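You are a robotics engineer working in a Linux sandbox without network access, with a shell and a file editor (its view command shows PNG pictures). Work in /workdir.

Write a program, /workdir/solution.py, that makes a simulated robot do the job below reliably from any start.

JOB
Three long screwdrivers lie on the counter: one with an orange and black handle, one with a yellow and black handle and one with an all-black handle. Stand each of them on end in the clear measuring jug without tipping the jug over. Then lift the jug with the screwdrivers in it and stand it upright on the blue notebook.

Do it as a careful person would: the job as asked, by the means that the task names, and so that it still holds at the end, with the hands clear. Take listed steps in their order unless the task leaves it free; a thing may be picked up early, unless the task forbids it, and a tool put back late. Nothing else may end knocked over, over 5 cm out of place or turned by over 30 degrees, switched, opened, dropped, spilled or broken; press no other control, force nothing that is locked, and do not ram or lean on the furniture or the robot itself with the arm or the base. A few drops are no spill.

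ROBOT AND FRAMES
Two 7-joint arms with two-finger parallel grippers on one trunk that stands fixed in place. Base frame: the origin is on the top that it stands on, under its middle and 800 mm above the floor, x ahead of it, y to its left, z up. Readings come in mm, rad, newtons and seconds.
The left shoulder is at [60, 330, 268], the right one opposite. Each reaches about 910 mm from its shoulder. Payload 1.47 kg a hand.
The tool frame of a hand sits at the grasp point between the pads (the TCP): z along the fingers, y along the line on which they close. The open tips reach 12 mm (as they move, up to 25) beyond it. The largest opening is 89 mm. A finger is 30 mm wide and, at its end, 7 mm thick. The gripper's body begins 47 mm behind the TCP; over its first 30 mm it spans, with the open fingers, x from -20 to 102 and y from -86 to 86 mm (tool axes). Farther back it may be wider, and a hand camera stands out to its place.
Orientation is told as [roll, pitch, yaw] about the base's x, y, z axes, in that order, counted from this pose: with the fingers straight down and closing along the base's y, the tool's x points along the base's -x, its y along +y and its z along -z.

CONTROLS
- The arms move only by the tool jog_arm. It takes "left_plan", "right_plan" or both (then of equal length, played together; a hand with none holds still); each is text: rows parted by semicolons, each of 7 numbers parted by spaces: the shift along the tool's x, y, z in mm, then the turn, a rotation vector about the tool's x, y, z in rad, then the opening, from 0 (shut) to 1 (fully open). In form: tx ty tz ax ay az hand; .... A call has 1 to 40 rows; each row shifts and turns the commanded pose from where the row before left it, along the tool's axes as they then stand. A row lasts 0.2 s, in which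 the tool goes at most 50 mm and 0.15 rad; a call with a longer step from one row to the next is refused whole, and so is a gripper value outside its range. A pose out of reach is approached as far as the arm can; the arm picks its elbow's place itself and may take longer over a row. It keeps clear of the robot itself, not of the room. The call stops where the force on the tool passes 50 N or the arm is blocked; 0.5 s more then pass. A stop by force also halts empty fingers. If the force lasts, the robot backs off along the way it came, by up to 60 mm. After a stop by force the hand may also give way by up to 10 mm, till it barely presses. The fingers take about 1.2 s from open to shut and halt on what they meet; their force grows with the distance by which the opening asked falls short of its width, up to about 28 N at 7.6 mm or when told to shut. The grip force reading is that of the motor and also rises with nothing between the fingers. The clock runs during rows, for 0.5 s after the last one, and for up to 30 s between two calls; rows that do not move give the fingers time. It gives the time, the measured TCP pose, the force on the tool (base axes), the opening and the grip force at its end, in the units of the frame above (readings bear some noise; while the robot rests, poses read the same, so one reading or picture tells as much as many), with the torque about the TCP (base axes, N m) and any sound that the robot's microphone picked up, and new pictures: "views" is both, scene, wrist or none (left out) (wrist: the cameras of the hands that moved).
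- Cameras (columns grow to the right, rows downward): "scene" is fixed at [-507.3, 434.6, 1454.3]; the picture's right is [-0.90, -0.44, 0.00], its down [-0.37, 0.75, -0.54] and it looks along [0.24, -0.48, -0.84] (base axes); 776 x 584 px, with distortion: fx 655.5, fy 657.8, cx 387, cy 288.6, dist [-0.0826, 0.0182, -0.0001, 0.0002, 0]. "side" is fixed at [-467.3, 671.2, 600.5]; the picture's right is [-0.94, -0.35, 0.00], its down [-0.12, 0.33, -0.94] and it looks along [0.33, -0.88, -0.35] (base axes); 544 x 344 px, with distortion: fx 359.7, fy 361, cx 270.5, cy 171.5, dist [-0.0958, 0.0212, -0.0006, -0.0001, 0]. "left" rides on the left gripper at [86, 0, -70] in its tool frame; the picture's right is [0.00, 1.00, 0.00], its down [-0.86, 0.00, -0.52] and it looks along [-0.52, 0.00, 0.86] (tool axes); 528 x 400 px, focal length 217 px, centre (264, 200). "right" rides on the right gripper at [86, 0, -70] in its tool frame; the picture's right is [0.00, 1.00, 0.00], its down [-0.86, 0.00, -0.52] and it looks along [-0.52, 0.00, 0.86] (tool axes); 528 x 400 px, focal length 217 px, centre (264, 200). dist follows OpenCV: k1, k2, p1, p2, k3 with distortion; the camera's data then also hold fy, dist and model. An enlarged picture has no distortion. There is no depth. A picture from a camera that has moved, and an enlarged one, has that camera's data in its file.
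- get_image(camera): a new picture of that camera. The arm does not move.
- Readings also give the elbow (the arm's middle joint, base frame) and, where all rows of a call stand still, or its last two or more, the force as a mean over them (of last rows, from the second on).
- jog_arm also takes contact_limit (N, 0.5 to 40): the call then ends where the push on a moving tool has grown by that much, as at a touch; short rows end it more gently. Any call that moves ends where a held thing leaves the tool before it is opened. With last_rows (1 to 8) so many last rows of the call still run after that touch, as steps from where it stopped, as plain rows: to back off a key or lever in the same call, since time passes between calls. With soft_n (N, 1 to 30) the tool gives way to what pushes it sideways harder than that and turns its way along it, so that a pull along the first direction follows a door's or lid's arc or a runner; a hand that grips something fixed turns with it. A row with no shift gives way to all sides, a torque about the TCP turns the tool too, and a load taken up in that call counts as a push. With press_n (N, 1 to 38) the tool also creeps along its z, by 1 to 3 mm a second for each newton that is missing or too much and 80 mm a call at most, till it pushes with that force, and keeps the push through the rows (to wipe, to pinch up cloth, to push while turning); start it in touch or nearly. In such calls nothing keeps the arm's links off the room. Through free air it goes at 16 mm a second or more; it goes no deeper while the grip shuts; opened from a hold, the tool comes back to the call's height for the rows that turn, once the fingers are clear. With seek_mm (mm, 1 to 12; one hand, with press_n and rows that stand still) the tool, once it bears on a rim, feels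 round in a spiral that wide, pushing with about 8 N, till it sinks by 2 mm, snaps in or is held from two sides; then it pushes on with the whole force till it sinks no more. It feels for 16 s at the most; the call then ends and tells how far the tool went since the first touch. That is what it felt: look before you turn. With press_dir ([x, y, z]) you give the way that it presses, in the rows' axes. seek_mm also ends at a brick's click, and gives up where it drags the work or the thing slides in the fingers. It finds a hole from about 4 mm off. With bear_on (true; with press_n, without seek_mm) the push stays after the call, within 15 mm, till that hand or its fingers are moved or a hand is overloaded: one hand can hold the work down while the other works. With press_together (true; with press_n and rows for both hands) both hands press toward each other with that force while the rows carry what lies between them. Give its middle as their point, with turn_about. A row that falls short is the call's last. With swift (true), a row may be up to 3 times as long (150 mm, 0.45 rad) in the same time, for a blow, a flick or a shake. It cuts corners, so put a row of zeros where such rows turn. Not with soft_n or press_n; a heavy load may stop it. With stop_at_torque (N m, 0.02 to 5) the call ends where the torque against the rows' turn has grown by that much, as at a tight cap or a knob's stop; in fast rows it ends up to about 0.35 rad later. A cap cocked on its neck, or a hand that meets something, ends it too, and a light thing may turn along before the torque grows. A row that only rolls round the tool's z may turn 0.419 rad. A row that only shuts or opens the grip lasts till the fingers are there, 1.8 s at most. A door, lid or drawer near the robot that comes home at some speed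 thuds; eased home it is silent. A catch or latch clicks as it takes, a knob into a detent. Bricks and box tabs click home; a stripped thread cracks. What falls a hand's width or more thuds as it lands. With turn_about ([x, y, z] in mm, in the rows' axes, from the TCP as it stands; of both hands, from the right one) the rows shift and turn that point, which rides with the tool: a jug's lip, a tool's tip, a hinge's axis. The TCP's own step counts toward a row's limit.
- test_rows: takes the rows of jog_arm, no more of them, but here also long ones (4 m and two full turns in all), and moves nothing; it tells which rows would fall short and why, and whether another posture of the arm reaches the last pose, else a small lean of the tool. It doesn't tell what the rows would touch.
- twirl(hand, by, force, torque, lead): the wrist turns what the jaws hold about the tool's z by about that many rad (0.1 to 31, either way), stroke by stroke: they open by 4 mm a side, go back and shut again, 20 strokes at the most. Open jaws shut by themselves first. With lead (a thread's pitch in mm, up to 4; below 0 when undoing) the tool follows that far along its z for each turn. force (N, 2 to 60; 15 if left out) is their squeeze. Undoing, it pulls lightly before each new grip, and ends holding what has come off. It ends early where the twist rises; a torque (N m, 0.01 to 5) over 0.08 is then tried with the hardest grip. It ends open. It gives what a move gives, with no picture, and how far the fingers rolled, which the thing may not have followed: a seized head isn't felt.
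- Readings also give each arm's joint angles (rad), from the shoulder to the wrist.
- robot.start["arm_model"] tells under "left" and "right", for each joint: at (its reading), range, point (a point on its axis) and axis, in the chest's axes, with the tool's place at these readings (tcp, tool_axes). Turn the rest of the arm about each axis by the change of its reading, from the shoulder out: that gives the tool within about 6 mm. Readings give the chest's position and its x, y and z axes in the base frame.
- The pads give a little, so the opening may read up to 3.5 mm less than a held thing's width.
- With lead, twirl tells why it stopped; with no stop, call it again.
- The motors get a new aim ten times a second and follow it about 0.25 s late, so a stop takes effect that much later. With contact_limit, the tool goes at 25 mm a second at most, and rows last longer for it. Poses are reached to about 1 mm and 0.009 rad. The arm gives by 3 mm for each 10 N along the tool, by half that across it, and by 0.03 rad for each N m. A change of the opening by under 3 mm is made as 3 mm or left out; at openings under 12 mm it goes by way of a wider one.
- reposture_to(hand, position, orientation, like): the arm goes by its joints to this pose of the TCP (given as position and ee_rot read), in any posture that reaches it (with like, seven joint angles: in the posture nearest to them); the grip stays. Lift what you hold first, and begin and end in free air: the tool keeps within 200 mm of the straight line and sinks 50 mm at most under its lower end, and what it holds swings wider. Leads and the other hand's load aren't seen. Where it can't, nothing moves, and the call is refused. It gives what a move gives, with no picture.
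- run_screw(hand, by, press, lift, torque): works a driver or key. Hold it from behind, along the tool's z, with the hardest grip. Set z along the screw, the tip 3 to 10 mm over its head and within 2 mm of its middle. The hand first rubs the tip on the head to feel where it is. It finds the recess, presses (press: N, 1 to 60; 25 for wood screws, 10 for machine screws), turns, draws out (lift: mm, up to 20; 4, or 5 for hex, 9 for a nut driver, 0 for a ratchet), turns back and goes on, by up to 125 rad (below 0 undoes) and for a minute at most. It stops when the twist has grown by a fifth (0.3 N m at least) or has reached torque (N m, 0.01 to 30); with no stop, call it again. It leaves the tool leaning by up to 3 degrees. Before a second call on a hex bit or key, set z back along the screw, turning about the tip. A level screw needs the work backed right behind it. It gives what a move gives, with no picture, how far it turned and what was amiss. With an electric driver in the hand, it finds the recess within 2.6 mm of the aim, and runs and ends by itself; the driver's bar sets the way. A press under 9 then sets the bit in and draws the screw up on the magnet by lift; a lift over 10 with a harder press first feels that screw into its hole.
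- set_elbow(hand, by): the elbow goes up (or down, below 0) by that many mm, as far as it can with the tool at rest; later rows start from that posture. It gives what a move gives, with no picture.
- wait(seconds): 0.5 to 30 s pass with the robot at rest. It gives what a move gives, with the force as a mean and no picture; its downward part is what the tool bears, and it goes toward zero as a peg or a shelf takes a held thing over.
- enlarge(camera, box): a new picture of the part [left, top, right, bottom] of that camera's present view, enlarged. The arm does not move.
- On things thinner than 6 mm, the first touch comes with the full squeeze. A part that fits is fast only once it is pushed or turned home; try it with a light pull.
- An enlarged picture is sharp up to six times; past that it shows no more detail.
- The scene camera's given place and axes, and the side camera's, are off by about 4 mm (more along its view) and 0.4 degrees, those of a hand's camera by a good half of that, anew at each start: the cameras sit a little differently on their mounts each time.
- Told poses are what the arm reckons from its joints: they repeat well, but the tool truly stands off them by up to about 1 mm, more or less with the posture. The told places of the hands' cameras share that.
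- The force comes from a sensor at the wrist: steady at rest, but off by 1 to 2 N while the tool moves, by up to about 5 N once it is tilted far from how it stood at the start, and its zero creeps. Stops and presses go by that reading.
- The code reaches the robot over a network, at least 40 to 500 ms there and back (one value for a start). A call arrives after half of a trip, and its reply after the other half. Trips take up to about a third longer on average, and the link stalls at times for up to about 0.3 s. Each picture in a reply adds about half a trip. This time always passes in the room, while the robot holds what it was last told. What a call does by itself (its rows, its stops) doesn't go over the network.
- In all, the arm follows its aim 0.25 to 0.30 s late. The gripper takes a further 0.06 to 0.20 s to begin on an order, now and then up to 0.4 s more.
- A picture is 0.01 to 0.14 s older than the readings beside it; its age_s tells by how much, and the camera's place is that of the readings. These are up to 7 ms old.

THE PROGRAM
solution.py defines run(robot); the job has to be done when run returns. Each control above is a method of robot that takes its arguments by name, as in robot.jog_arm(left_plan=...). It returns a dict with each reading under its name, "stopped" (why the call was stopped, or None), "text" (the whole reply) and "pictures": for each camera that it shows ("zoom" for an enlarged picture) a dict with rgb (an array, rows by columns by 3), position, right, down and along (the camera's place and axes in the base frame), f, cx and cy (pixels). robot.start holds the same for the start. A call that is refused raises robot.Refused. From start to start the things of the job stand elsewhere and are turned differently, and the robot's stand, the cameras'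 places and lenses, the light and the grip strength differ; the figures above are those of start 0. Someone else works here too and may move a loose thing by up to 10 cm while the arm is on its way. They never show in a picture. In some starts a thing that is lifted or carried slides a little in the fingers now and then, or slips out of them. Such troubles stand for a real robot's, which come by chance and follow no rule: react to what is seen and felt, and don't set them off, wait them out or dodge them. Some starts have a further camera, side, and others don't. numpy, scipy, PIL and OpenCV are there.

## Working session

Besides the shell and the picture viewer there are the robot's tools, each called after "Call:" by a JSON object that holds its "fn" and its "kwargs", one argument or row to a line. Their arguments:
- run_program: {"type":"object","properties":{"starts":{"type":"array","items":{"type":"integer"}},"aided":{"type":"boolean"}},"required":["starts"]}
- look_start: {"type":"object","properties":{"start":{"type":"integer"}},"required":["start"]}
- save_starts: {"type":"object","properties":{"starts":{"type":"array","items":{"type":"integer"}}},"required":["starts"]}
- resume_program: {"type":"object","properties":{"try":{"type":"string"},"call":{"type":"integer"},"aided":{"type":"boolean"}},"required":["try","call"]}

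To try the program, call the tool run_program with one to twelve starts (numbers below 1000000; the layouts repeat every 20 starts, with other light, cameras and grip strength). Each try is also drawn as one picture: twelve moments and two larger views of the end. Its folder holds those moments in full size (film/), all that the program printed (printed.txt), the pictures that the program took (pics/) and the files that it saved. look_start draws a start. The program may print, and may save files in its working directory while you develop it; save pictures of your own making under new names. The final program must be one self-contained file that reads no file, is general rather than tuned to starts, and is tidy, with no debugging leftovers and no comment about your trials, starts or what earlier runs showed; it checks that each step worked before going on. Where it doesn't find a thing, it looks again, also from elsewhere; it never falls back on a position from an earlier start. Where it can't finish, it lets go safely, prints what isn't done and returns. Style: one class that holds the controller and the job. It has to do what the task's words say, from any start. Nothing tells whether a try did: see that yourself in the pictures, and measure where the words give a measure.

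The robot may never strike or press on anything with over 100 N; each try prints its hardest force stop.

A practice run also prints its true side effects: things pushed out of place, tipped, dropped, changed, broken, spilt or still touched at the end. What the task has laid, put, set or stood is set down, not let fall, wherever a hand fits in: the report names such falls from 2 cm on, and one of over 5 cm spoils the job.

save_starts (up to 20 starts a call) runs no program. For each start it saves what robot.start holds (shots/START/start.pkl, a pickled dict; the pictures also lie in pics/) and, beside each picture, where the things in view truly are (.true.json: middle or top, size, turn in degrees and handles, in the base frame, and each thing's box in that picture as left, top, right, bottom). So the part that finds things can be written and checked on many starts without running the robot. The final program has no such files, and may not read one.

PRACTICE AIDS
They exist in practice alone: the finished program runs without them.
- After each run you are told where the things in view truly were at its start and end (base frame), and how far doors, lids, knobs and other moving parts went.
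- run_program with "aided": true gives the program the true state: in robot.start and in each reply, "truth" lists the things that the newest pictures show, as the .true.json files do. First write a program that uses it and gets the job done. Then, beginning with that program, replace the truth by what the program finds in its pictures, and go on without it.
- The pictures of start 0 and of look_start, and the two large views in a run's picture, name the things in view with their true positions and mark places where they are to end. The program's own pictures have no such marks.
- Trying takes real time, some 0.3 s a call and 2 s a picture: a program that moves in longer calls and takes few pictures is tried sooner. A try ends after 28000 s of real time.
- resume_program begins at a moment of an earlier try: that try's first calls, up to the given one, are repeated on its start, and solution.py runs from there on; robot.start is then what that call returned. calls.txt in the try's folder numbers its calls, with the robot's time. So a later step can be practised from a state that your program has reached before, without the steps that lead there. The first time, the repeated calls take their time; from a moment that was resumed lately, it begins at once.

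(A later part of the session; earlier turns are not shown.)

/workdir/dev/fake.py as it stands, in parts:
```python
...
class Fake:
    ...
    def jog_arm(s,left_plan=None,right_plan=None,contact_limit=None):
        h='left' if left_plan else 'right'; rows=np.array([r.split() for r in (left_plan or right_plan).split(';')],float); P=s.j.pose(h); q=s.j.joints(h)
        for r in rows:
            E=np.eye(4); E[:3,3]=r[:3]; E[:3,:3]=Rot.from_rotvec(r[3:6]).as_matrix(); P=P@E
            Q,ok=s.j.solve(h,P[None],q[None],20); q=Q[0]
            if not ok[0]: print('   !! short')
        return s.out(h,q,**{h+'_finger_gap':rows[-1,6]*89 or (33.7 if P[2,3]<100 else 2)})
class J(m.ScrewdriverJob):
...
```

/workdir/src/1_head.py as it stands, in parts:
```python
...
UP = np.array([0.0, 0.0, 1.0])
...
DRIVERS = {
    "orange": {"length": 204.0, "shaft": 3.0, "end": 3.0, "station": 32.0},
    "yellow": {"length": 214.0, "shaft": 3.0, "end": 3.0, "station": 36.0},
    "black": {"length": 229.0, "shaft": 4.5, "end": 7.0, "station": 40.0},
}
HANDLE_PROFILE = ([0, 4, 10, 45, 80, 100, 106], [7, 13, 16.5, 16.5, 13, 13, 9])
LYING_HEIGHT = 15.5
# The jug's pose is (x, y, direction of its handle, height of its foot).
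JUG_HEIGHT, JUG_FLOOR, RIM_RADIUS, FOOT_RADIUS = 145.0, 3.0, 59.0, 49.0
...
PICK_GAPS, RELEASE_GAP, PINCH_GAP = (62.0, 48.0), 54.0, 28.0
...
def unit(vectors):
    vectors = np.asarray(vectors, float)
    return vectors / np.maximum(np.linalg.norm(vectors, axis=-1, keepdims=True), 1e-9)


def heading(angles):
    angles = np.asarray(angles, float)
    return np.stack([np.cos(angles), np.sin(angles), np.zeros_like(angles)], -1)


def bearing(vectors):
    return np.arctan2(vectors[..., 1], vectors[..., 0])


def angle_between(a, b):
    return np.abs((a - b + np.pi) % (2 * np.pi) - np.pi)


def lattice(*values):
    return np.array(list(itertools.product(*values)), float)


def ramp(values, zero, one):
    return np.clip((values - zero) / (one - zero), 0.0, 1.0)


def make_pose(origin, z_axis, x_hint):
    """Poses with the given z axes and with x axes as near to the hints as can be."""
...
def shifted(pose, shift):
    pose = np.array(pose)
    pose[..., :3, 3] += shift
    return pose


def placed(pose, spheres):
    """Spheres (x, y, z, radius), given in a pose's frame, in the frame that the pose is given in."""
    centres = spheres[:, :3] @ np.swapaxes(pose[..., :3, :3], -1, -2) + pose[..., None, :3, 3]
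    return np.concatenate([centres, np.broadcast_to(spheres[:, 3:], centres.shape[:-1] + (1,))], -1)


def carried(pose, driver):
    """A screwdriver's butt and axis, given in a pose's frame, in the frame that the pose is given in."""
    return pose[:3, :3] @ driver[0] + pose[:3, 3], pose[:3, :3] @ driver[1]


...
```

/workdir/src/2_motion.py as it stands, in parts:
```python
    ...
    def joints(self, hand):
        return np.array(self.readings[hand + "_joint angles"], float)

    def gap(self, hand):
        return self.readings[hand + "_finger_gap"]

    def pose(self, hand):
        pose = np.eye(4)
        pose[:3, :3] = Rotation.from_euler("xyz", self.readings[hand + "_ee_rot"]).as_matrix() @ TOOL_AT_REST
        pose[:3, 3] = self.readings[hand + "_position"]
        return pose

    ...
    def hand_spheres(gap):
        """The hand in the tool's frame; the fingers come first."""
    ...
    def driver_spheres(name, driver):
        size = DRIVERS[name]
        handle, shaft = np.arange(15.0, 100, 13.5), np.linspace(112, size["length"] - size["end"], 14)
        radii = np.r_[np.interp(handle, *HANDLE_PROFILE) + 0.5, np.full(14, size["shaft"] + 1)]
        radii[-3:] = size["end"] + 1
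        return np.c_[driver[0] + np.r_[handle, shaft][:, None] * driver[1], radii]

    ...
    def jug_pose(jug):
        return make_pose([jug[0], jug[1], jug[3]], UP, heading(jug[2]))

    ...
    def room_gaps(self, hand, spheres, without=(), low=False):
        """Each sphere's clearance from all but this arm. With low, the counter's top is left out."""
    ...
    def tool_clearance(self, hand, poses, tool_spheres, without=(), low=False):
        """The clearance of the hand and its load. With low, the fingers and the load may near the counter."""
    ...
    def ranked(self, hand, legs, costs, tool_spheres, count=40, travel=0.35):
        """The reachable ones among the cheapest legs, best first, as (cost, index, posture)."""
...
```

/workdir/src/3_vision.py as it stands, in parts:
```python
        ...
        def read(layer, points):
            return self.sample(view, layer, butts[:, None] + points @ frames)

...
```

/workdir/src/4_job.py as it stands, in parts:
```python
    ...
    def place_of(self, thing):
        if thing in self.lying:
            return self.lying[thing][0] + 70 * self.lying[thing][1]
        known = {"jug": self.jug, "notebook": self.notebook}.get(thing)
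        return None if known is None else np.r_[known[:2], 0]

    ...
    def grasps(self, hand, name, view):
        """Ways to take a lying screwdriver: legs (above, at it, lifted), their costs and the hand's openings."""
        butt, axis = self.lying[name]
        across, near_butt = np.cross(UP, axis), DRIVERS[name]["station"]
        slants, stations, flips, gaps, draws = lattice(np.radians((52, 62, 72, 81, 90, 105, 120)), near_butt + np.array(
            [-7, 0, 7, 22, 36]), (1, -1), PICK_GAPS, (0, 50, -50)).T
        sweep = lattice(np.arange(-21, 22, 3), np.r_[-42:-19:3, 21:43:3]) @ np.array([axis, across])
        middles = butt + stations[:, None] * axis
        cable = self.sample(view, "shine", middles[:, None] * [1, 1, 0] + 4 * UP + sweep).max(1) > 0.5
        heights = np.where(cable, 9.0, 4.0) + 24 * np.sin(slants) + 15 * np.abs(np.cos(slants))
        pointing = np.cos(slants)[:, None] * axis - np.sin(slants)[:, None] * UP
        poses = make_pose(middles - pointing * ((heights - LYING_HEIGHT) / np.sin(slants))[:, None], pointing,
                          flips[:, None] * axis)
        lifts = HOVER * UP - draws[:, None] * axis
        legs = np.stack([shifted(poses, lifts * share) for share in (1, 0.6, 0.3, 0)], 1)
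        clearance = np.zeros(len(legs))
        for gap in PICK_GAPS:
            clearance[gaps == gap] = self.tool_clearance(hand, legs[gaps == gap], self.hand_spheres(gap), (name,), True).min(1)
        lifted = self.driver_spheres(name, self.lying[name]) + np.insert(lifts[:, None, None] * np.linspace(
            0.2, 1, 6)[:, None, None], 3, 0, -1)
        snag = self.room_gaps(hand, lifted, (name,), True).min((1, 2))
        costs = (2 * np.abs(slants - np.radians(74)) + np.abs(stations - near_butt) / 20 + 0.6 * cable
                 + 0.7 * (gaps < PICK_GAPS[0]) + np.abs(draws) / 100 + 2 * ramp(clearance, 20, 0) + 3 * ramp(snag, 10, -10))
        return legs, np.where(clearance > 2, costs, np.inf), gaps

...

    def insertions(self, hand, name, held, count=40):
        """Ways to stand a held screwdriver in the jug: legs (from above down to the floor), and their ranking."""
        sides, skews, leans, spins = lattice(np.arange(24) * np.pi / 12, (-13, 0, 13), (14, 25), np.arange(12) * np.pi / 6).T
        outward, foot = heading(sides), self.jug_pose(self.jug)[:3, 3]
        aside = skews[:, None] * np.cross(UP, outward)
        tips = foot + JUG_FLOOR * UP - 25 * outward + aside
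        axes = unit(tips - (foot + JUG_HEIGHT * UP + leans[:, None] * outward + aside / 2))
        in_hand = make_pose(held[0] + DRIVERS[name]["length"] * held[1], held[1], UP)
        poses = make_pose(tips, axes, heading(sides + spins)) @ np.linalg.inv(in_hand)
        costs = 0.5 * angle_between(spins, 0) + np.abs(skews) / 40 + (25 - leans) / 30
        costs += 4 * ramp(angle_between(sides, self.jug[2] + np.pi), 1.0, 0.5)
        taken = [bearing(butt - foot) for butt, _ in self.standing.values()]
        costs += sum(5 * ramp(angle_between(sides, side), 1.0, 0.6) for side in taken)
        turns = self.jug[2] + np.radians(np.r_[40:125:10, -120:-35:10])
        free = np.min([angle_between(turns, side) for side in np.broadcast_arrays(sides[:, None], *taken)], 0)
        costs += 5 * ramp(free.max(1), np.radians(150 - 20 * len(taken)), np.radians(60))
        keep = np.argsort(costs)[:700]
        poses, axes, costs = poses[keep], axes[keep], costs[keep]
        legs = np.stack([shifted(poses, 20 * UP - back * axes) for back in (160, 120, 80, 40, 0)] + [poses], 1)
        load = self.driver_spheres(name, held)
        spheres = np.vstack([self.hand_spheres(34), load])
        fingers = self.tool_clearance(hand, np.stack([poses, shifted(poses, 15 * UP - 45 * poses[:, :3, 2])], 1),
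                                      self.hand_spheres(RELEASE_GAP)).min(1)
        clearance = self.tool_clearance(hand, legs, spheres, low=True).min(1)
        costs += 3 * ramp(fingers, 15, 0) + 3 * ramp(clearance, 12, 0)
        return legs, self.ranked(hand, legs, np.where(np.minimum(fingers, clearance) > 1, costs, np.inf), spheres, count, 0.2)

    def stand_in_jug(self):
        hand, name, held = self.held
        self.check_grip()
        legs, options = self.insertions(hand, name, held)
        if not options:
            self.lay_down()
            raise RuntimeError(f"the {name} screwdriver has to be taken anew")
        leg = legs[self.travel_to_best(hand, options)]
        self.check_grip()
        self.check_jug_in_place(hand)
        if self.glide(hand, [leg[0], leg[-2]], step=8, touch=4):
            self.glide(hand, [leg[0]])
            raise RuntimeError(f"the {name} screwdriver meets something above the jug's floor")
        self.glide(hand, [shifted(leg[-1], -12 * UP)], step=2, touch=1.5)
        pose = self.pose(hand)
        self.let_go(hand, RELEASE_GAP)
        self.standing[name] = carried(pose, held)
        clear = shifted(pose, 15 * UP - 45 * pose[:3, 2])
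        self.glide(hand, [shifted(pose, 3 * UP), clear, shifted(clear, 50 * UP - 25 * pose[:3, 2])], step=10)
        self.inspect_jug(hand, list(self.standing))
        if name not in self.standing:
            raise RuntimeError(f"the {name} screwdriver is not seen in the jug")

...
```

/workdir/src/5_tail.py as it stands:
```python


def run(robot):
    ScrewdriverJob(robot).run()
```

```bash
cd /workdir && wc -l src/*; sed -i 's/(33.7 if P\[2,3\]<100 else 2)/(33.7 if len(s.j.standing)<3 else 2)/' dev/fake.py; export OMP_NUM_THREADS=1; python dev/fake.py -v 9 2>&1 | tail -40
```

```text
  180 src/1_head.py
  354 src/2_motion.py
  224 src/3_vision.py
  434 src/4_job.py
    4 src/5_tail.py
 1196 total
start 9
   park         r opts 24 cost 1.5 moves 2 (0.0s) at [ 175. -607.  398.] z [ 0. -0. -1.] x [ 0.9  0.4 -0. ] q [-1.  -0.6 -0.1  2.1 -0.1  1.6 -1.5]
   look_at      l opts 40 cost 0.5 moves 1 (0.0s) at [507. 305. 311.] z [ 0.   0.2 -1. ] x [0.2 1.  0.2] q [-0.7 -0.2  0.8  2.  -0.1  1.3  1.5]
   look_at      l opts 40 cost 0.3 moves 1 (0.0s) at [376. 391. 256.] z [-0.1  0.2 -1. ] x [-0.5  0.9  0.2] q [-0.8 -0.6  0.6  2.4  0.1  1.3  1.8]
   pick_up      l opts 40 cost 0.7 moves 1 (0.0s) at [377. 450. 115.] z [-0.2  0.  -1. ] x [-1.  -0.   0.2] q [-1.7 -0.6  1.3  2.5  0.6  1.   2.4]
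   stand_in_jug l opts 28 cost 0.6 moves 2 (0.1s) at [567. 343. 366.] z [ 0.8 -0.5 -0.4] x [-0.4  0.2 -0.9] q [-1.3 -0.6  0.9  2.4  1.7  1.2  1.4]
   look_at      l opts 40 cost 0.4 moves 1 (0.0s) at [469. 328. 311.] z [ 0.2  0.2 -1. ] x [0.7 0.6 0.2] q [-1.3 -0.9  1.   2.2  0.7  1.3  0.2]
   look_at      l opts 40 cost 0.4 moves 2 (0.0s) at [356. 354. 256.] z [-0.1 -0.2 -1. ] x [-0.3 -0.9  0.2] q [-1.1 -0.7  0.6  2.4  0.5  1.5 -2.5]
   pick_up      l opts 40 cost 0.7 moves 3 (0.0s) at [373. 290. 115.] z [-0.2 -0.  -1. ] x [-1.   0.   0.2] q [-1.2 -0.8  1.3  2.5  0.8  1.2  2.6]
   stand_in_jug l opts 26 cost 6.5 moves 2 (0.0s) at [554. 419. 353.] z [ 0.9 -0.3 -0.3] x [-0.4 -0.1 -0.9] q [-1.3 -0.6  0.8  2.5  1.9  1.1  1.5]
   look_at      l opts 40 cost 0.5 moves 1 (0.0s) at [478. 319. 311.] z [ 0.2  0.2 -1. ] x [0.6 0.7 0.2] q [-1.  -0.6  0.9  2.2  0.3  1.2  0.6]
   look_at      l opts 40 cost 0.5 moves 1 (0.0s) at [327. 109. 256.] z [ 0.1  0.2 -1. ] x [0.4 0.9 0.2] q [-0.3 -0.6  0.9  2.3  0.2  1.3  1.6]
   pick_up      l opts 40 cost 0.3 moves 1 (0.0s) at [395. 170. 116.] z [-0.3 -0.  -1. ] x [ 1.   0.  -0.3] q [-0.1  0.1  0.4  2.3  0.1  1.1  0.3]
   stand_in_jug l opts  8 cost 8.7 moves 2 (0.0s) at [471. 402. 350.] z [ 0.3  0.8 -0.5] x [-0.1  0.5  0.9] q [-0.1 -0.4  0.4  2.4 -1.   1.2  2.1]
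   look_at      l opts 40 cost 0.3 moves 1 (0.0s) at [507. 305. 311.] z [ 0.   0.2 -1. ] x [0.2 1.  0.2] q [-0.2 -0.1  0.3  2.  -0.2  1.3  1.6]
   look_at      l opts 40 cost 0.3 moves 1 (0.0s) at [629. 511. 241.] z [ 0.1  0.2 -1. ] x [0.5 0.9 0.2] q [-0.4  0.3  0.1  1.7 -0.3  1.   1. ]
   look_at      l opts 40 cost 0.3 moves 1 (0.0s) at [571. 328. 311.] z [-0.2  0.2 -1. ] x [-0.7  0.6  0.2] q [-0.1  0.3  0.2  1.4 -0.2  1.6  2.6]
   move_jug     l opts 76 cost 1.6 moves 1 (0.0s) at [466. 339. 205.] z [ 0.1  0.  -1. ] x [-0.5  0.9 -0. ] q [-0.  -0.2  0.   2.4 -0.   0.9  2.1]
   look_at      l opts 37 cost 0.2 moves 1 (0.0s) at [622. 509. 311.] z [ 0.1  0.2 -1. ] x [0.4 0.9 0.2] q [-0.2  0.3 -0.   1.5 -0.2  1.2  1. ]
Done.
   time 6 moves 25 len 32
```

```bash
cd /workdir && export OMP_NUM_THREADS=1; (python dev/fake.py 0 1 2 3 4 5 6 7 8 9 > /tmp/f1.txt 2>&1 & python dev/fake.py 10 11 12 13 14 15 16 17 18 19 > /tmp/f2.txt 2>&1; wait); cat /tmp/f1.txt /tmp/f2.txt | sed -E 's/ +opts +/ /; s/ cost / /; s/ moves ([0-9]+) \(.*/ m\1/; s/stand_in_jug/S/; s/pick_up/P/; s/move_jug/J/' | tr -s ' ' | tr '\n' '|' | sed 's/start/\nstart/g'
```

```text
start 0| park l 24 0.6 m1| P r 40 0.4 m1| S r 29 0.4 m2| P r 40 0.9 m1| S r 8 5.4 m2| P r 40 0.3 m2| S r 19 6.4 m3| J r 28 4.6 m1|Done.| time 6 moves 25 len 40|
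start 1| P r 40 0.2 m1| S r 31 0.2 m2| P r 9 2.1 m3| S r 35 3.8 m4| P r 33 0.6 m1| S r 17 7.0 m3| J r 57 1.4 m2|Done.| time 6 moves 27 len 36|
start 2| park r 24 1.6 m2| P l 23 3.5 m4| S l 32 1.0 m5| P l 40 0.3 m1| S l 36 4.9 m5| P l 40 0.4 m2| S l 14 7.9 m3| J l 80 0.7 m3|Done.| time 8 moves 36 len 47|
start 3| park r 24 0.6 m3| P l 40 0.9 m2| S l 31 1.6 m2| P l 4 3.5 m1| S l 18 6.4 m2| P l 18 2.4 m3| S l 12 7.6 m3| J l 58 1.2 m1|Done.| time 5 moves 29 len 43|
start 4| park r 24 1.6 m2| P l 40 0.6 m2| S l 32 0.2 m2| P l 39 1.2 m1| S l 6 5.9 m1| P l 7 3.0 m2| S l 20 7.4 m2| J l 73 1.2 m1|Done.| time 6 moves 25 len 31|
start 5| park l 24 0.5 m1| P r 40 0.2 m1| S r 23 0.3 m2| P r 40 0.7 m2| S r 19 5.0 m2| P r 39 1.6 m2| S r 5 8.8 m3| J r 70 0.2 m1|Done.| time 5 moves 27 len 36|
start 6| park r 24 1.1 m3| P l 40 0.3 m1| S l 29 0.3 m2| park l 22 1.4 m6| P r 36 2.3 m2| S r 13 4.3 m4| park r 24 1.0 m3| P l 40 1.2 m1| lay_down l 40 0.4 m1|Setback: the yellow screwdriver has to be taken anew.| P l 39 0.5 m1| lay_down l 40 0.2 m1|Setback: the yellow screwdriver has to be taken anew.| park l 23 1.1 m7| P r 40 0.3 m1| lay_down r 40 0.2 m1|Setback: the yellow screwdriver has to be taken anew.| P r 40 0.2 m1| lay_down r 40 0.2 m1|Setback: the yellow screwdriver has to be taken anew.| park r 24 0.7 m4| P l 40 1.0 m2| lay_down l 40 0.3 m1|Setback: the yellow screwdriver has to be taken anew.| P l 40 0.8 m1| lay_down l 40 0.3 m1|Setback: the yellow screwdriver has to be taken anew.| park l 23 1.1 m4| P r 40 0.3 m1| lay_down r 40 0.2 m1|Setback: the yellow screwdriver has to be taken anew.|Not done: the yellow screwdriver does not stand in the jug; the jug does not stand on the notebook.| time 18 moves 73 len 80|
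start 7| park r 24 0.7 m2| P l 40 0.5 m1| S l 28 0.2 m2| P l 1 5.4 m6| S l 14 7.2 m8| P l 37 0.3 m1| S l 37 3.4 m3| J l 77 0.3 m1|Done.| time 7 moves 36 len 44|
start 8| park r 24 1.6 m2| P l 40 0.8 m1| S l 40 0.2 m2| P l 28 1.5 m3| S l 9 8.0 m2| P l 40 1.8 m4| S l 4 11.2 m5| J l 77 2.6 m3|Done.| time 6 moves 34 len 44|
start 9| park r 24 1.5 m2| P l 40 0.7 m1| S l 28 0.6 m2| P l 40 0.7 m3| S l 26 6.5 m2| P l 40 0.3 m1| S l 8 8.7 m2| J l 76 1.6 m1|Done.| time 5 moves 25 len 32|
start 10| park r 24 0.6 m2| P l 40 0.7 m1| S l 31 0.6 m3| P l 18 2.3 m3| S l 29 4.0 m3| P l 28 1.7 m3| S l 5 10.0 m2| J l 74 0.2 m1|Done.| time 6 moves 31 len 44|
start 11| park r 24 0.6 m2| P l 27 1.5 m4| S l 40 0.4 m2| P l 31 0.8 m3| S l 31 4.9 m3| P l 38 0.6 m1| S l 25 8.0 m3| J l 78 0.2 m1|Done.| time 6 moves 32 len 42|
start 12| park r 24 0.6 m2| P l 40 0.3 m1| S l 40 0.3 m3| P l 32 1.2 m3| S l 26 4.4 m5| P l 40 1.9 m4| S l 6 8.7 m3| J l 67 0.8 m1|Done.| time 6 moves 36 len 47|
start 13| park r 24 1.5 m2| P l 14 2.7 m2| S l 30 1.8 m2| P l 40 2.7 m2| S l 38 3.3 m2| P l 40 0.3 m2| S l 19 6.1 m2| J l 76 0.7 m1|Done.| time 6 moves 27 len 34|
start 14| park r 24 1.7 m2| P l 40 0.3 m1| S l 37 0.2 m3| P l 40 0.4 m2| S l 39 4.3 m2| P l 40 0.5 m2| S l 4 9.2 m3| J l 69 0.9 m1|Done.| time 6 moves 26 len 30|
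start 15| park r 24 0.8 m2| P l 40 0.3 m1| S l 26 0.2 m2| P l 40 0.4 m2| S l 37 4.1 m2| P l 38 0.6 m1| S l 30 5.8 m2| J l 76 0.8 m2|Done.| time 6 moves 27 len 33|
start 16| park r 24 1.0 m3| P l 38 1.2 m3| S l 34 0.4 m3| P l 40 0.5 m1| S l 28 4.7 m2| park l 23 1.3 m6| P r 6 3.3 m3| lay_down r 34 0.7 m1|Setback: the orange screwdriver has to be taken anew.| park r 24 1.5 m4| P l 25 1.0 m1| S l 1 14.0 m3| J l 67 1.4 m2|Done.| time 10 moves 51 len 62|
start 17| park r 24 0.9 m2| P l 12 1.8 m3| S l 33 1.3 m2| P l 35 1.6 m2| S l 35 5.2 m3| P l 31 0.5 m1| S l 17 7.3 m3| J l 72 1.6 m1|Done.| time 5 moves 27 len 39|
start 18| park r 24 1.0 m3| P l 40 0.4 m2| S l 28 0.2 m2| park l 23 1.5 m6| P r 40 0.8 m1| S r 10 6.6 m3| park r 24 0.8 m2| P l 40 0.2 m1| S l 2 10.0 m2| !! short| !! short| !! short| !! short| !! short| !! short| !! short| !! short| J l 72 2.4 m2|Done.| time 7 moves 43 len 51|
start 19| park r 24 0.9 m2| P l 40 0.4 m1| S l 32 0.2 m2| P l 40 0.5 m2| S l 36 5.0 m4| P l 40 0.9 m1| S l 36 7.0 m3| J l 80 0.3 m1|Done.| time 6 moves 26 len 35|
```

```bash
cd /workdir && python - <<'E'
s=open('src/4_job.py').read()
i=s.index('    def insertions('); k=s.index('    def stand_in_jug(')
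s=s[:i]+'''    def crowding(self, sides):
        """The cost of letting one more handle lean on these sides of the rim, a part of which must stay free."""
        taken = [bearing(butt - self.place_of("jug")) for butt, _ in self.standing.values()]
        pinches = self.jug[2] + np.radians(np.r_[40:131:10, -130:-39:10])
        free = np.min([angle_between(pinches, side) for side in np.broadcast_arrays(sides[:, None], *taken)], 0).max(1)
        wanted = np.radians((150, 100, 90)[len(taken)])
        return (4 * ramp(free, wanted, wanted - 0.8) + ramp(angle_between(sides, self.jug[2] + np.pi), 0.8, 0.4)
                + sum(3 * ramp(angle_between(sides, side), 1.15, 0.6) for side in taken))

    def insertions(self, hand, name, held, count=40):
        """Ways to stand a held screwdriver in the jug: legs (from above down to the floor), and their ranking."""
        circle, foot = np.arange(24) * np.pi / 12, self.jug_pose(self.jug)[:3, 3]
        sides, skews, leans, spins = lattice(circle, (-12, 0, 12), (8, 24), circle).T
        outward = heading(sides)
        aside = skews[:, None] * np.cross(UP, outward)
        tips = foot + JUG_FLOOR * UP - 25 * outward + aside
        axes = unit(tips - (foot + JUG_HEIGHT * UP + leans[:, None] * outward + aside / 2))
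        in_hand = make_pose(held[0] + DRIVERS[name]["length"] * held[1], held[1], UP)
        poses = make_pose(tips, axes, heading(sides + spins)) @ np.linalg.inv(in_hand)
        reaching = angle_between(sides + spins, bearing(foot - self.arms[hand]["shoulder"]))
        fingers = self.tool_clearance(hand, poses, self.hand_spheres(RELEASE_GAP))
        costs = (self.crowding(sides - skews / 40) + 0.3 * angle_between(spins, 0) + np.abs(skews) / 40 + (24 - leans) / 30
                 + 1.5 * ramp(reaching, 0.7, 2.5) + 3 * ramp(fingers, 14, 0) + 0.3 * self.random.random(len(poses)))
        keep = np.argsort(np.where(fingers > 1, costs, np.inf))[:min(500, (fingers > 1).sum())]
        if not len(keep):
            return None, []
        poses, axes, costs = poses[keep], axes[keep], costs[keep]
        legs = np.stack([shifted(poses, 20 * UP - back * axes) for back in (160, 120, 80, 40, 0)] + [poses], 1)
        handle, shaft = np.split(self.driver_spheres(name, held), [HANDLE_SPHERES])
        spheres = np.vstack([self.hand_spheres(34), handle])
        clearance = np.minimum(self.tool_clearance(hand, legs, spheres).min(1), self.tool_clearance(
            hand, shifted(poses, 15 * UP - 45 * poses[:, :3, 2]), self.hand_spheres(RELEASE_GAP)))
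        brushing = self.room_gaps(hand, placed(legs, shaft), low=True).min((1, 2))
        costs += 2 * ramp(clearance, 10, 0) + 2.5 * ramp(brushing, 5, -8)
        costs[(clearance < 1) | (brushing < -6)] = np.inf
        return legs, self.ranked(hand, legs, costs, np.vstack([spheres, shaft]), count, 0.2)

'''+s[k:]
s=s.replace("np.radians(74)","np.radians(70)")
open('src/4_job.py','w').write(s)
s=open('src/1_head.py').read()
s=s.replace("LYING_HEIGHT = 15.5","LYING_HEIGHT, HANDLE_SPHERES = 15.5, 7")
open('src/1_head.py','w').write(s)
s=open('src/2_motion.py').read()
s=s.replace("np.arange(15.0, 100, 13.5)","np.linspace(15, 96, HANDLE_SPHERES)")
open('src/2_motion.py','w').write(s)
E
cat > dev/fakeall.sh <<'E'
cd /workdir; export OMP_NUM_THREADS=1; (python dev/fake.py 0 1 2 3 4 5 6 7 8 9 > /tmp/f1.txt 2>&1 & python dev/fake.py 10 11 12 13 14 15 16 17 18 19 > /tmp/f2.txt 2>&1; wait); cat /tmp/f1.txt /tmp/f2.txt | grep -v park | sed -E 's/ +opts +/ /; s/ cost / /; s/ moves ([0-9]+) \(.*/ m\1/; s/stand_in_jug/S/; s/pick_up/P/; s/move_jug/J/' | tr -s ' ' | tr '\n' '|' | sed 's/start/\nstart/g'
E
bash dev/fakeall.sh
```

```text
start 0| P r 40 0.4 m1| S r 40 0.5 m3| P r 40 1.1 m1| S r 36 4.3 m2| P r 40 0.5 m2| S r 37 3.5 m2| J r 12 3.8 m1|Done.| time 5 moves 27 len 42|
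start 1| P r 40 0.2 m1| S r 40 0.4 m2| P r 6 3.2 m2| S r 40 2.7 m2| P r 31 0.6 m1| S r 34 4.2 m3| J r 50 1.5 m2|Done.| time 6 moves 27 len 39|
start 2| P l 23 3.6 m3| S l 38 1.0 m2| P l 40 0.3 m1| S l 40 2.7 m2| P l 40 0.3 m1| S l 33 4.5 m2| J l 67 1.0 m1|Done.| time 7 moves 24 len 35|
start 3| P l 39 1.0 m3| S l 40 0.9 m2| P l 1 4.0 m2| S l 40 3.7 m4| P l 18 2.0 m2| S l 39 3.4 m4| J l 78 0.7 m1|Done.| time 6 moves 33 len 43|
start 4| P l 40 0.5 m2| S l 40 0.3 m2| P l 40 1.4 m1| S l 39 5.0 m2| P l 9 3.1 m3| S l 38 4.3 m3| J l 78 0.2 m1|Done.| time 6 moves 27 len 34|
start 5| P r 40 0.2 m1| S r 40 0.4 m2| P r 40 0.3 m2| S r 40 1.6 m2| P r 40 1.6 m2| S r 40 5.8 m3| J r 62 0.9 m1|Done.| time 5 moves 27 len 36|
start 6| P l 40 0.3 m1| S l 40 0.4 m2| P r 36 2.1 m2| S r 37 1.7 m3| P l 40 1.4 m1| S l 10 9.8 m3| J l 78 0.3 m1|Done.| time 7 moves 39 len 48|
start 7| P l 40 0.5 m3| S l 40 0.4 m3| P l 2 5.8 m5| S l 8 9.7 m2| P l 36 0.4 m1| S l 36 2.9 m2| J l 79 0.7 m1|Done.| time 6 moves 32 len 42|
start 8| P l 40 0.7 m1| S l 40 0.3 m2| P l 25 1.6 m3| S l 39 1.8 m3| P l 40 1.3 m2| S l 38 7.8 m4| J l 73 2.8 m1|Done.| time 6 moves 29 len 39|
start 9| P l 40 0.8 m1| S l 40 0.5 m3| P l 40 1.0 m2| S l 36 2.0 m4| P l 40 0.4 m1| S l 35 6.0 m2| J l 76 2.4 m1|Done.| time 6 moves 26 len 36|
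start 10| P l 40 0.8 m1| S l 40 0.5 m5| P l 13 2.3 m2| S l 38 1.7 m3| P l 32 2.3 m3| S l 15 8.5 m6| J l 80 0.6 m1|Done.| time 6 moves 38 len 48|
start 11| P l 29 1.4 m4| S l 39 0.5 m3| P l 35 1.1 m1| S l 33 2.4 m3| P l 39 1.2 m2| S l 36 6.0 m4| J l 75 0.6 m1|Done.| time 5 moves 33 len 43|
start 12| P l 39 0.3 m1| S l 40 0.6 m2| P l 34 1.1 m2| S l 39 1.8 m2| P l 40 1.3 m4| S l 39 6.4 m6| J l 47 1.1 m1|Done.| time 7 moves 32 len 42|
start 13| P l 17 2.6 m2| S l 40 0.5 m3| P l 40 2.7 m1| S l 40 2.1 m3| P l 40 0.3 m1| S l 37 3.9 m2| J l 76 0.5 m2|Done.| time 6 moves 27 len 35|
start 14| P l 40 0.3 m1| S l 40 0.3 m2| P l 40 0.6 m2| S l 38 1.6 m2| P l 40 0.7 m1| S l 40 7.6 m4| J l 71 1.1 m1|Done.| time 6 moves 27 len 33|
start 15| P l 40 0.3 m1| S l 40 0.3 m3| P l 40 0.2 m1| S l 40 2.6 m2| P l 40 0.6 m1| S l 39 3.1 m3| J l 78 0.5 m2|Done.| time 6 moves 28 len 31|
start 16| P l 35 1.0 m3| S l 40 0.3 m3| P l 40 0.4 m1| S l 38 1.9 m3| P r 3 3.6 m3| S r 3 11.7 m4| J l 65 0.4 m2|Done.| time 7 moves 48 len 60|
start 17| P l 14 3.3 m2| S l 40 0.5 m2| P l 33 1.0 m3| S l 40 4.1 m3| P l 27 0.6 m1| S l 35 3.4 m2| J l 77 0.5 m1|Done.| time 6 moves 28 len 39|
start 18| P l 39 0.4 m2| S l 40 0.2 m2| P r 40 0.8 m1| S r 39 3.1 m3| P l 40 0.2 m1| S l 40 6.4 m3| J l 78 1.3 m1|Done.| time 8 moves 43 len 51|
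start 19| P l 40 0.4 m1| S l 40 0.4 m2| P l 40 0.3 m1| S l 40 2.6 m2| P l 40 0.8 m1| S l 39 3.3 m2| J l 74 0.6 m2|Done.| time 6 moves 23 len 29|
```

```bash
cd /workdir && df -h . | tail -1; ls runs/002_start9/pics | head -20; head -20 runs/002_start9/calls.txt | cut -c1-200; du -sh runs/*
cat > dev/devtail.py <<'E'


import pickle, sys, time, traceback
np.set_printoptions(precision=1, suppress=True, linewidth=200)
TN = {'orange': 'cross screwdriver', 'yellow': 'flat screwdriver', 'black': 'nut driver'}


class Dev(ScrewdriverJob):
    def __init__(s, robot):
        s.logf = open('log.txt', 'w'); s.n = 0; s.T = {}; s.metas = []; s.fresh = set()
        super().__init__(robot); s.note(robot.start)

    def log(s, *a):
        print(*a, file=s.logf, flush=True)

    def note(s, rep):
        if rep.get('truth'):
            s.fresh = {t['name'] for t in rep['truth']}
            s.T.update({t['name']: t for t in rep['truth']})

    def tdriver(s, n):
        t = s.T[TN[n]]; c = np.array(t['centre'], float); d = unit(c - np.array(t['handles'][0]))
        return c - d * DRIVERS[n]['length'] / 2, d

    def tjug(s):
        t = s.T['measuring jug']; y = np.radians(t['yaw'])
        return np.array([t['centre'][0] - 15 * np.cos(y), t['centre'][1] - 15 * np.sin(y), y, t['foot_top_z'][0]])

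    def derr(s, n, d):
        if TN[n] not in s.T: return ''
        B, A = s.tdriver(n); L = DRIVERS[n]['length']
        return '[%s grip %s tip %s %s]' % (n, (B + 50 * A - d[0] - 50 * d[1]).round(), (B + L * A - d[0] - L * d[1]).round(), '' if TN[n] in s.fresh else 'old')

    def jerr(s, j):
        if 'measuring jug' not in s.T: return ''
        J = s.tjug(); return '[jug %s yaw %.0f z %.0f/%.0f tilt %s]' % ((J[:2] - j[:2]).round(), np.degrees(angle_between(J[2], j[2])), j[3], J[3], s.T['measuring jug']['tilt'])

    def call(s, control, **k):
        s.n += 1
        chain = [f.name for f in traceback.extract_stack()[:-1] if f.name not in ('call', 'play', 'run', 'do_task', 'travel', 'travel_to_best', 'snap')]
        try:
            rep = super().call(control, **k)
        except s.robot.Refused as e:
            s.log(s.n, control, 'REFUSED', str(e)[:300]); raise
        s.note(rep)
        h = k.get('hand') or ('left' if 'left_plan' in k else 'right' if 'right_plan' in k else None)
        if h:
            x = ' dq %.2f' % np.abs(s.joints(h) - k['like']).max() if 'like' in k else ' rows %d lim %s' % (k[h + '_plan'].count(';') + 1, k.get('contact_limit'))
            s.log(s.n, control[:3], h[0], '/'.join(chain[-2:]), s.pose(h)[:3, 3].round(), 'gap', s.gap(h), 'F', rep[h + '_wrist_force'], 'T', rep[h + '_torque'], x, ('STOP ' + rep['stopped'][:160]) if rep['stopped'] else '', rep.get('sound') or '')
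        elif control == 'wait':
            s.log(s.n, 'wait', rep['left_wrist_force'], rep['left_torque'], rep['right_wrist_force'], rep['right_torque'])
        for c, p in (rep.get('pictures') or {}).items():
            pickle.dump(dict(pic={**p, 'rgb': cv2.imencode('.png', p['rgb'])[1]}, why=chain[-2:], cam=k.get('camera'), T=s.T, fresh=s.fresh,
                             readings={a: b for a, b in s.readings.items() if a not in ('pictures', 'truth', 'text')},
                             lying=s.lying, standing=s.standing, jug=s.jug, notebook=s.notebook, held=s.held, extent=s.extent), open('v%03d.pkl' % s.n, 'wb'))
        return rep

    def survey(s, views):
        seen = super().survey(views)
        s.log('   survey', s.n, sorted(seen), *[s.derr(*i) for i in s.lying.items()], s.jerr(s.jug) if s.jug is not None else 'nojug',
              'nb', None if s.notebook is None or 'notebook' not in s.T else (s.T['notebook']['centre'][:2] - s.notebook[:2]).round(), [round(w[1]) for w in s.walls])
        return seen

    def find_standing(s, view, name):
        r = super().find_standing(view, name); tip = r[1][0] + DRIVERS[name]['length'] * r[1][1]
        s.log('   standing', s.n, '%.2f' % r[0], s.derr(name, r[1]), 'side %.0f lean %.0f tip %s' % (np.degrees(bearing(r[1][0] - s.place_of('jug'))), np.degrees(np.arccos(-r[1][1][2])), (tip[:2] - s.jug[:2]).round())); return r

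    def find_lying(s, view, name, near=UP, radius=np.inf):
        r = super().find_lying(view, name, near, radius)
        if radius < 1e4: s.log('   lying', s.n, '%.2f' % r[0], s.derr(name, r[1]), 'vs belief', s.derr(name, s.lying[name]) if name in s.lying else '')
        return r

    def spot_jug(s, view, near, radius, step):
        r = super().spot_jug(view, near, radius, step)
        if radius < 200: s.log('   jug', s.n, sys._getframe(1).f_code.co_name, '%.2f' % r[0], s.jerr(r[1]))
        return r

    def check_jug_in_place(s, hand):
        try: super().check_jug_in_place(hand)
        finally:
            if s.held:
                d = carried(s.pose(hand), s.held[2]); s.log('   held', s.derr(s.held[1], d))
                if TN[s.held[1]] in s.T: s.log('   in tool', *carried(np.linalg.inv(s.pose(hand)), s.tdriver(s.held[1]))[0].round(), (carried(np.linalg.inv(s.pose(hand)), s.tdriver(s.held[1]))[1] * 100).round(), 'belief', s.held[2][0].round(), (s.held[2][1] * 100).round())

    def travel_to_best(s, hand, options):
        s.log('   plan', sys._getframe(1).f_code.co_name, len(options), [round(float(o[0]), 1) for o in options[:3]])
        return super().travel_to_best(hand, options)

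    def do_task(s, task):
        s.log('TASK', task, s.n)
        try: super().do_task(task)
        except Exception as e:
            s.log('SETBACK', repr(e)); raise


def run(robot):
    t = time.time(); job = Dev(robot); job.run(); print('calls', job.n, 'clock', job.readings['clock'], 'real %.0f' % (time.time() - t))
E
cat > dev/build.sh <<'E'
cd /workdir; cat src/1_head.py src/2_motion.py src/3_vision.py src/4_job.py src/5_tail.py > solution.py
if [ "$1" = dev ]; then cat dev/devtail.py >> solution.py; fi
python -c "import ast;ast.parse(open('/workdir/solution.py').read())" && wc -l solution.py
E
bash dev/build.sh dev
```

```text
/dev/vda        252G  1.5G   80G   2% /
000_left.json
000_left.png
000_right.json
000_right.png
000_scene.json
000_scene.png
000_side.json
000_side.png
001_zoom.json
001_zoom.png
002_zoom.json
002_zoom.png
004_left.json
004_left.png
005_zoom.json
005_zoom.png
008_left.json
008_left.png
009_zoom.json
009_zoom.png
1 0.1 s enlarge
2 0.2 s enlarge
3 3.1 s jog_arm
4 3.2 s get_image
5 3.3 s enlarge
6 6.4 s jog_arm
7 6.4 s get_image
8 6.5 s enlarge
9 6.7 s enlarge
10 6.8 s enlarge
11 8.4 s jog_arm
12 10.0 s wait
13 11.2 s jog_arm
14 12.7 s jog_arm
15 13.5 s jog_arm
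16 14.9 s jog_arm
17 16.2 s jog_arm
18 17.7 s wait
19 17.8 s get_image
20 18.0 s get_image
16M	runs/002_start9
8.3M	runs/003_start9
5.6M	runs/004_start9
1303 solution.py
```

Call:
{"fn": "run_program", "kwargs": {
  "starts": [9],
  "aided": true
}}

```text
start 9: the program ran to its end; ended at 196 s after 117 calls; force stops 0; side effects: none; picture: runs/005_start9/film.png
truly, at the start (base frame, mm): cross screwdriver middle [320.0, 170.0, 15.0], turned 180.0 degrees; measuring jug middle [520.0, 355.0, 73.0], turned -90.0 degrees; flat screwdriver middle [300.0, 290.0, 15.0], turned 180.0 degrees; nut driver middle [300.0, 450.0, 15.0], turned 180.0 degrees; notebook middle [660.0, 570.0, 7.0], turned -2.0 degrees; 60 watt test bulb middle [480.0, 50.0, 96.0], turned -180.0 degrees; shut inverter's cover screw middle [209.0, -240.0, 146.0], turned -90.0 degrees
truly, at the end (base frame, mm): cross screwdriver middle [650.0, 579.0, 111.0], turned 154.0 degrees; measuring jug middle [658.0, 563.0, 86.0], turned -63.0 degrees; flat screwdriver middle [648.0, 557.0, 118.0], turned 103.0 degrees; nut driver middle [668.0, 591.0, 124.0], turned -130.0 degrees; notebook middle [660.0, 570.0, 7.0], turned -2.0 degrees; red wing nut middle [270.0, -742.0, 229.0], turned -90.0 degrees; shut inverter's cover screw middle [209.0, -500.0, 146.0], turned -90.0 degrees; black wing nut middle [370.0, -742.0, 229.0], turned -90.0 degrees; orange vent cap of cell 4 middle [278.0, -825.0, 212.0], turned -90.0 degrees; orange vent cap of cell 1 middle [362.0, -825.0, 212.0], turned -90.0 degrees; orange vent cap of cell 5 middle [278.0, -880.0, 212.0], turned -90.0 degrees; pen middle [660.0, 380.0, 5.0], turned -10.0 degrees; orange vent cap of cell 6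 middle [278.0, -935.0, 212.0], turned -90.0 degrees; shut inverter's cover middle [324.0, -370.0, 88.0], turned -90.0 degrees; shut inverter's red lug middle [204.0, -590.0, 5.0], turned 180.0 degrees; shut inverter's black lug middle [203.0, -645.0, 5.0], turned 180.0 degrees
truly, parts that move: shut inverter power switch turns from -11 (shut) to 11 (open) degrees: -11 at the start, -11 to -11 on the way, -11 at the end
Done.
calls 117 clock 195.7 real 348
```

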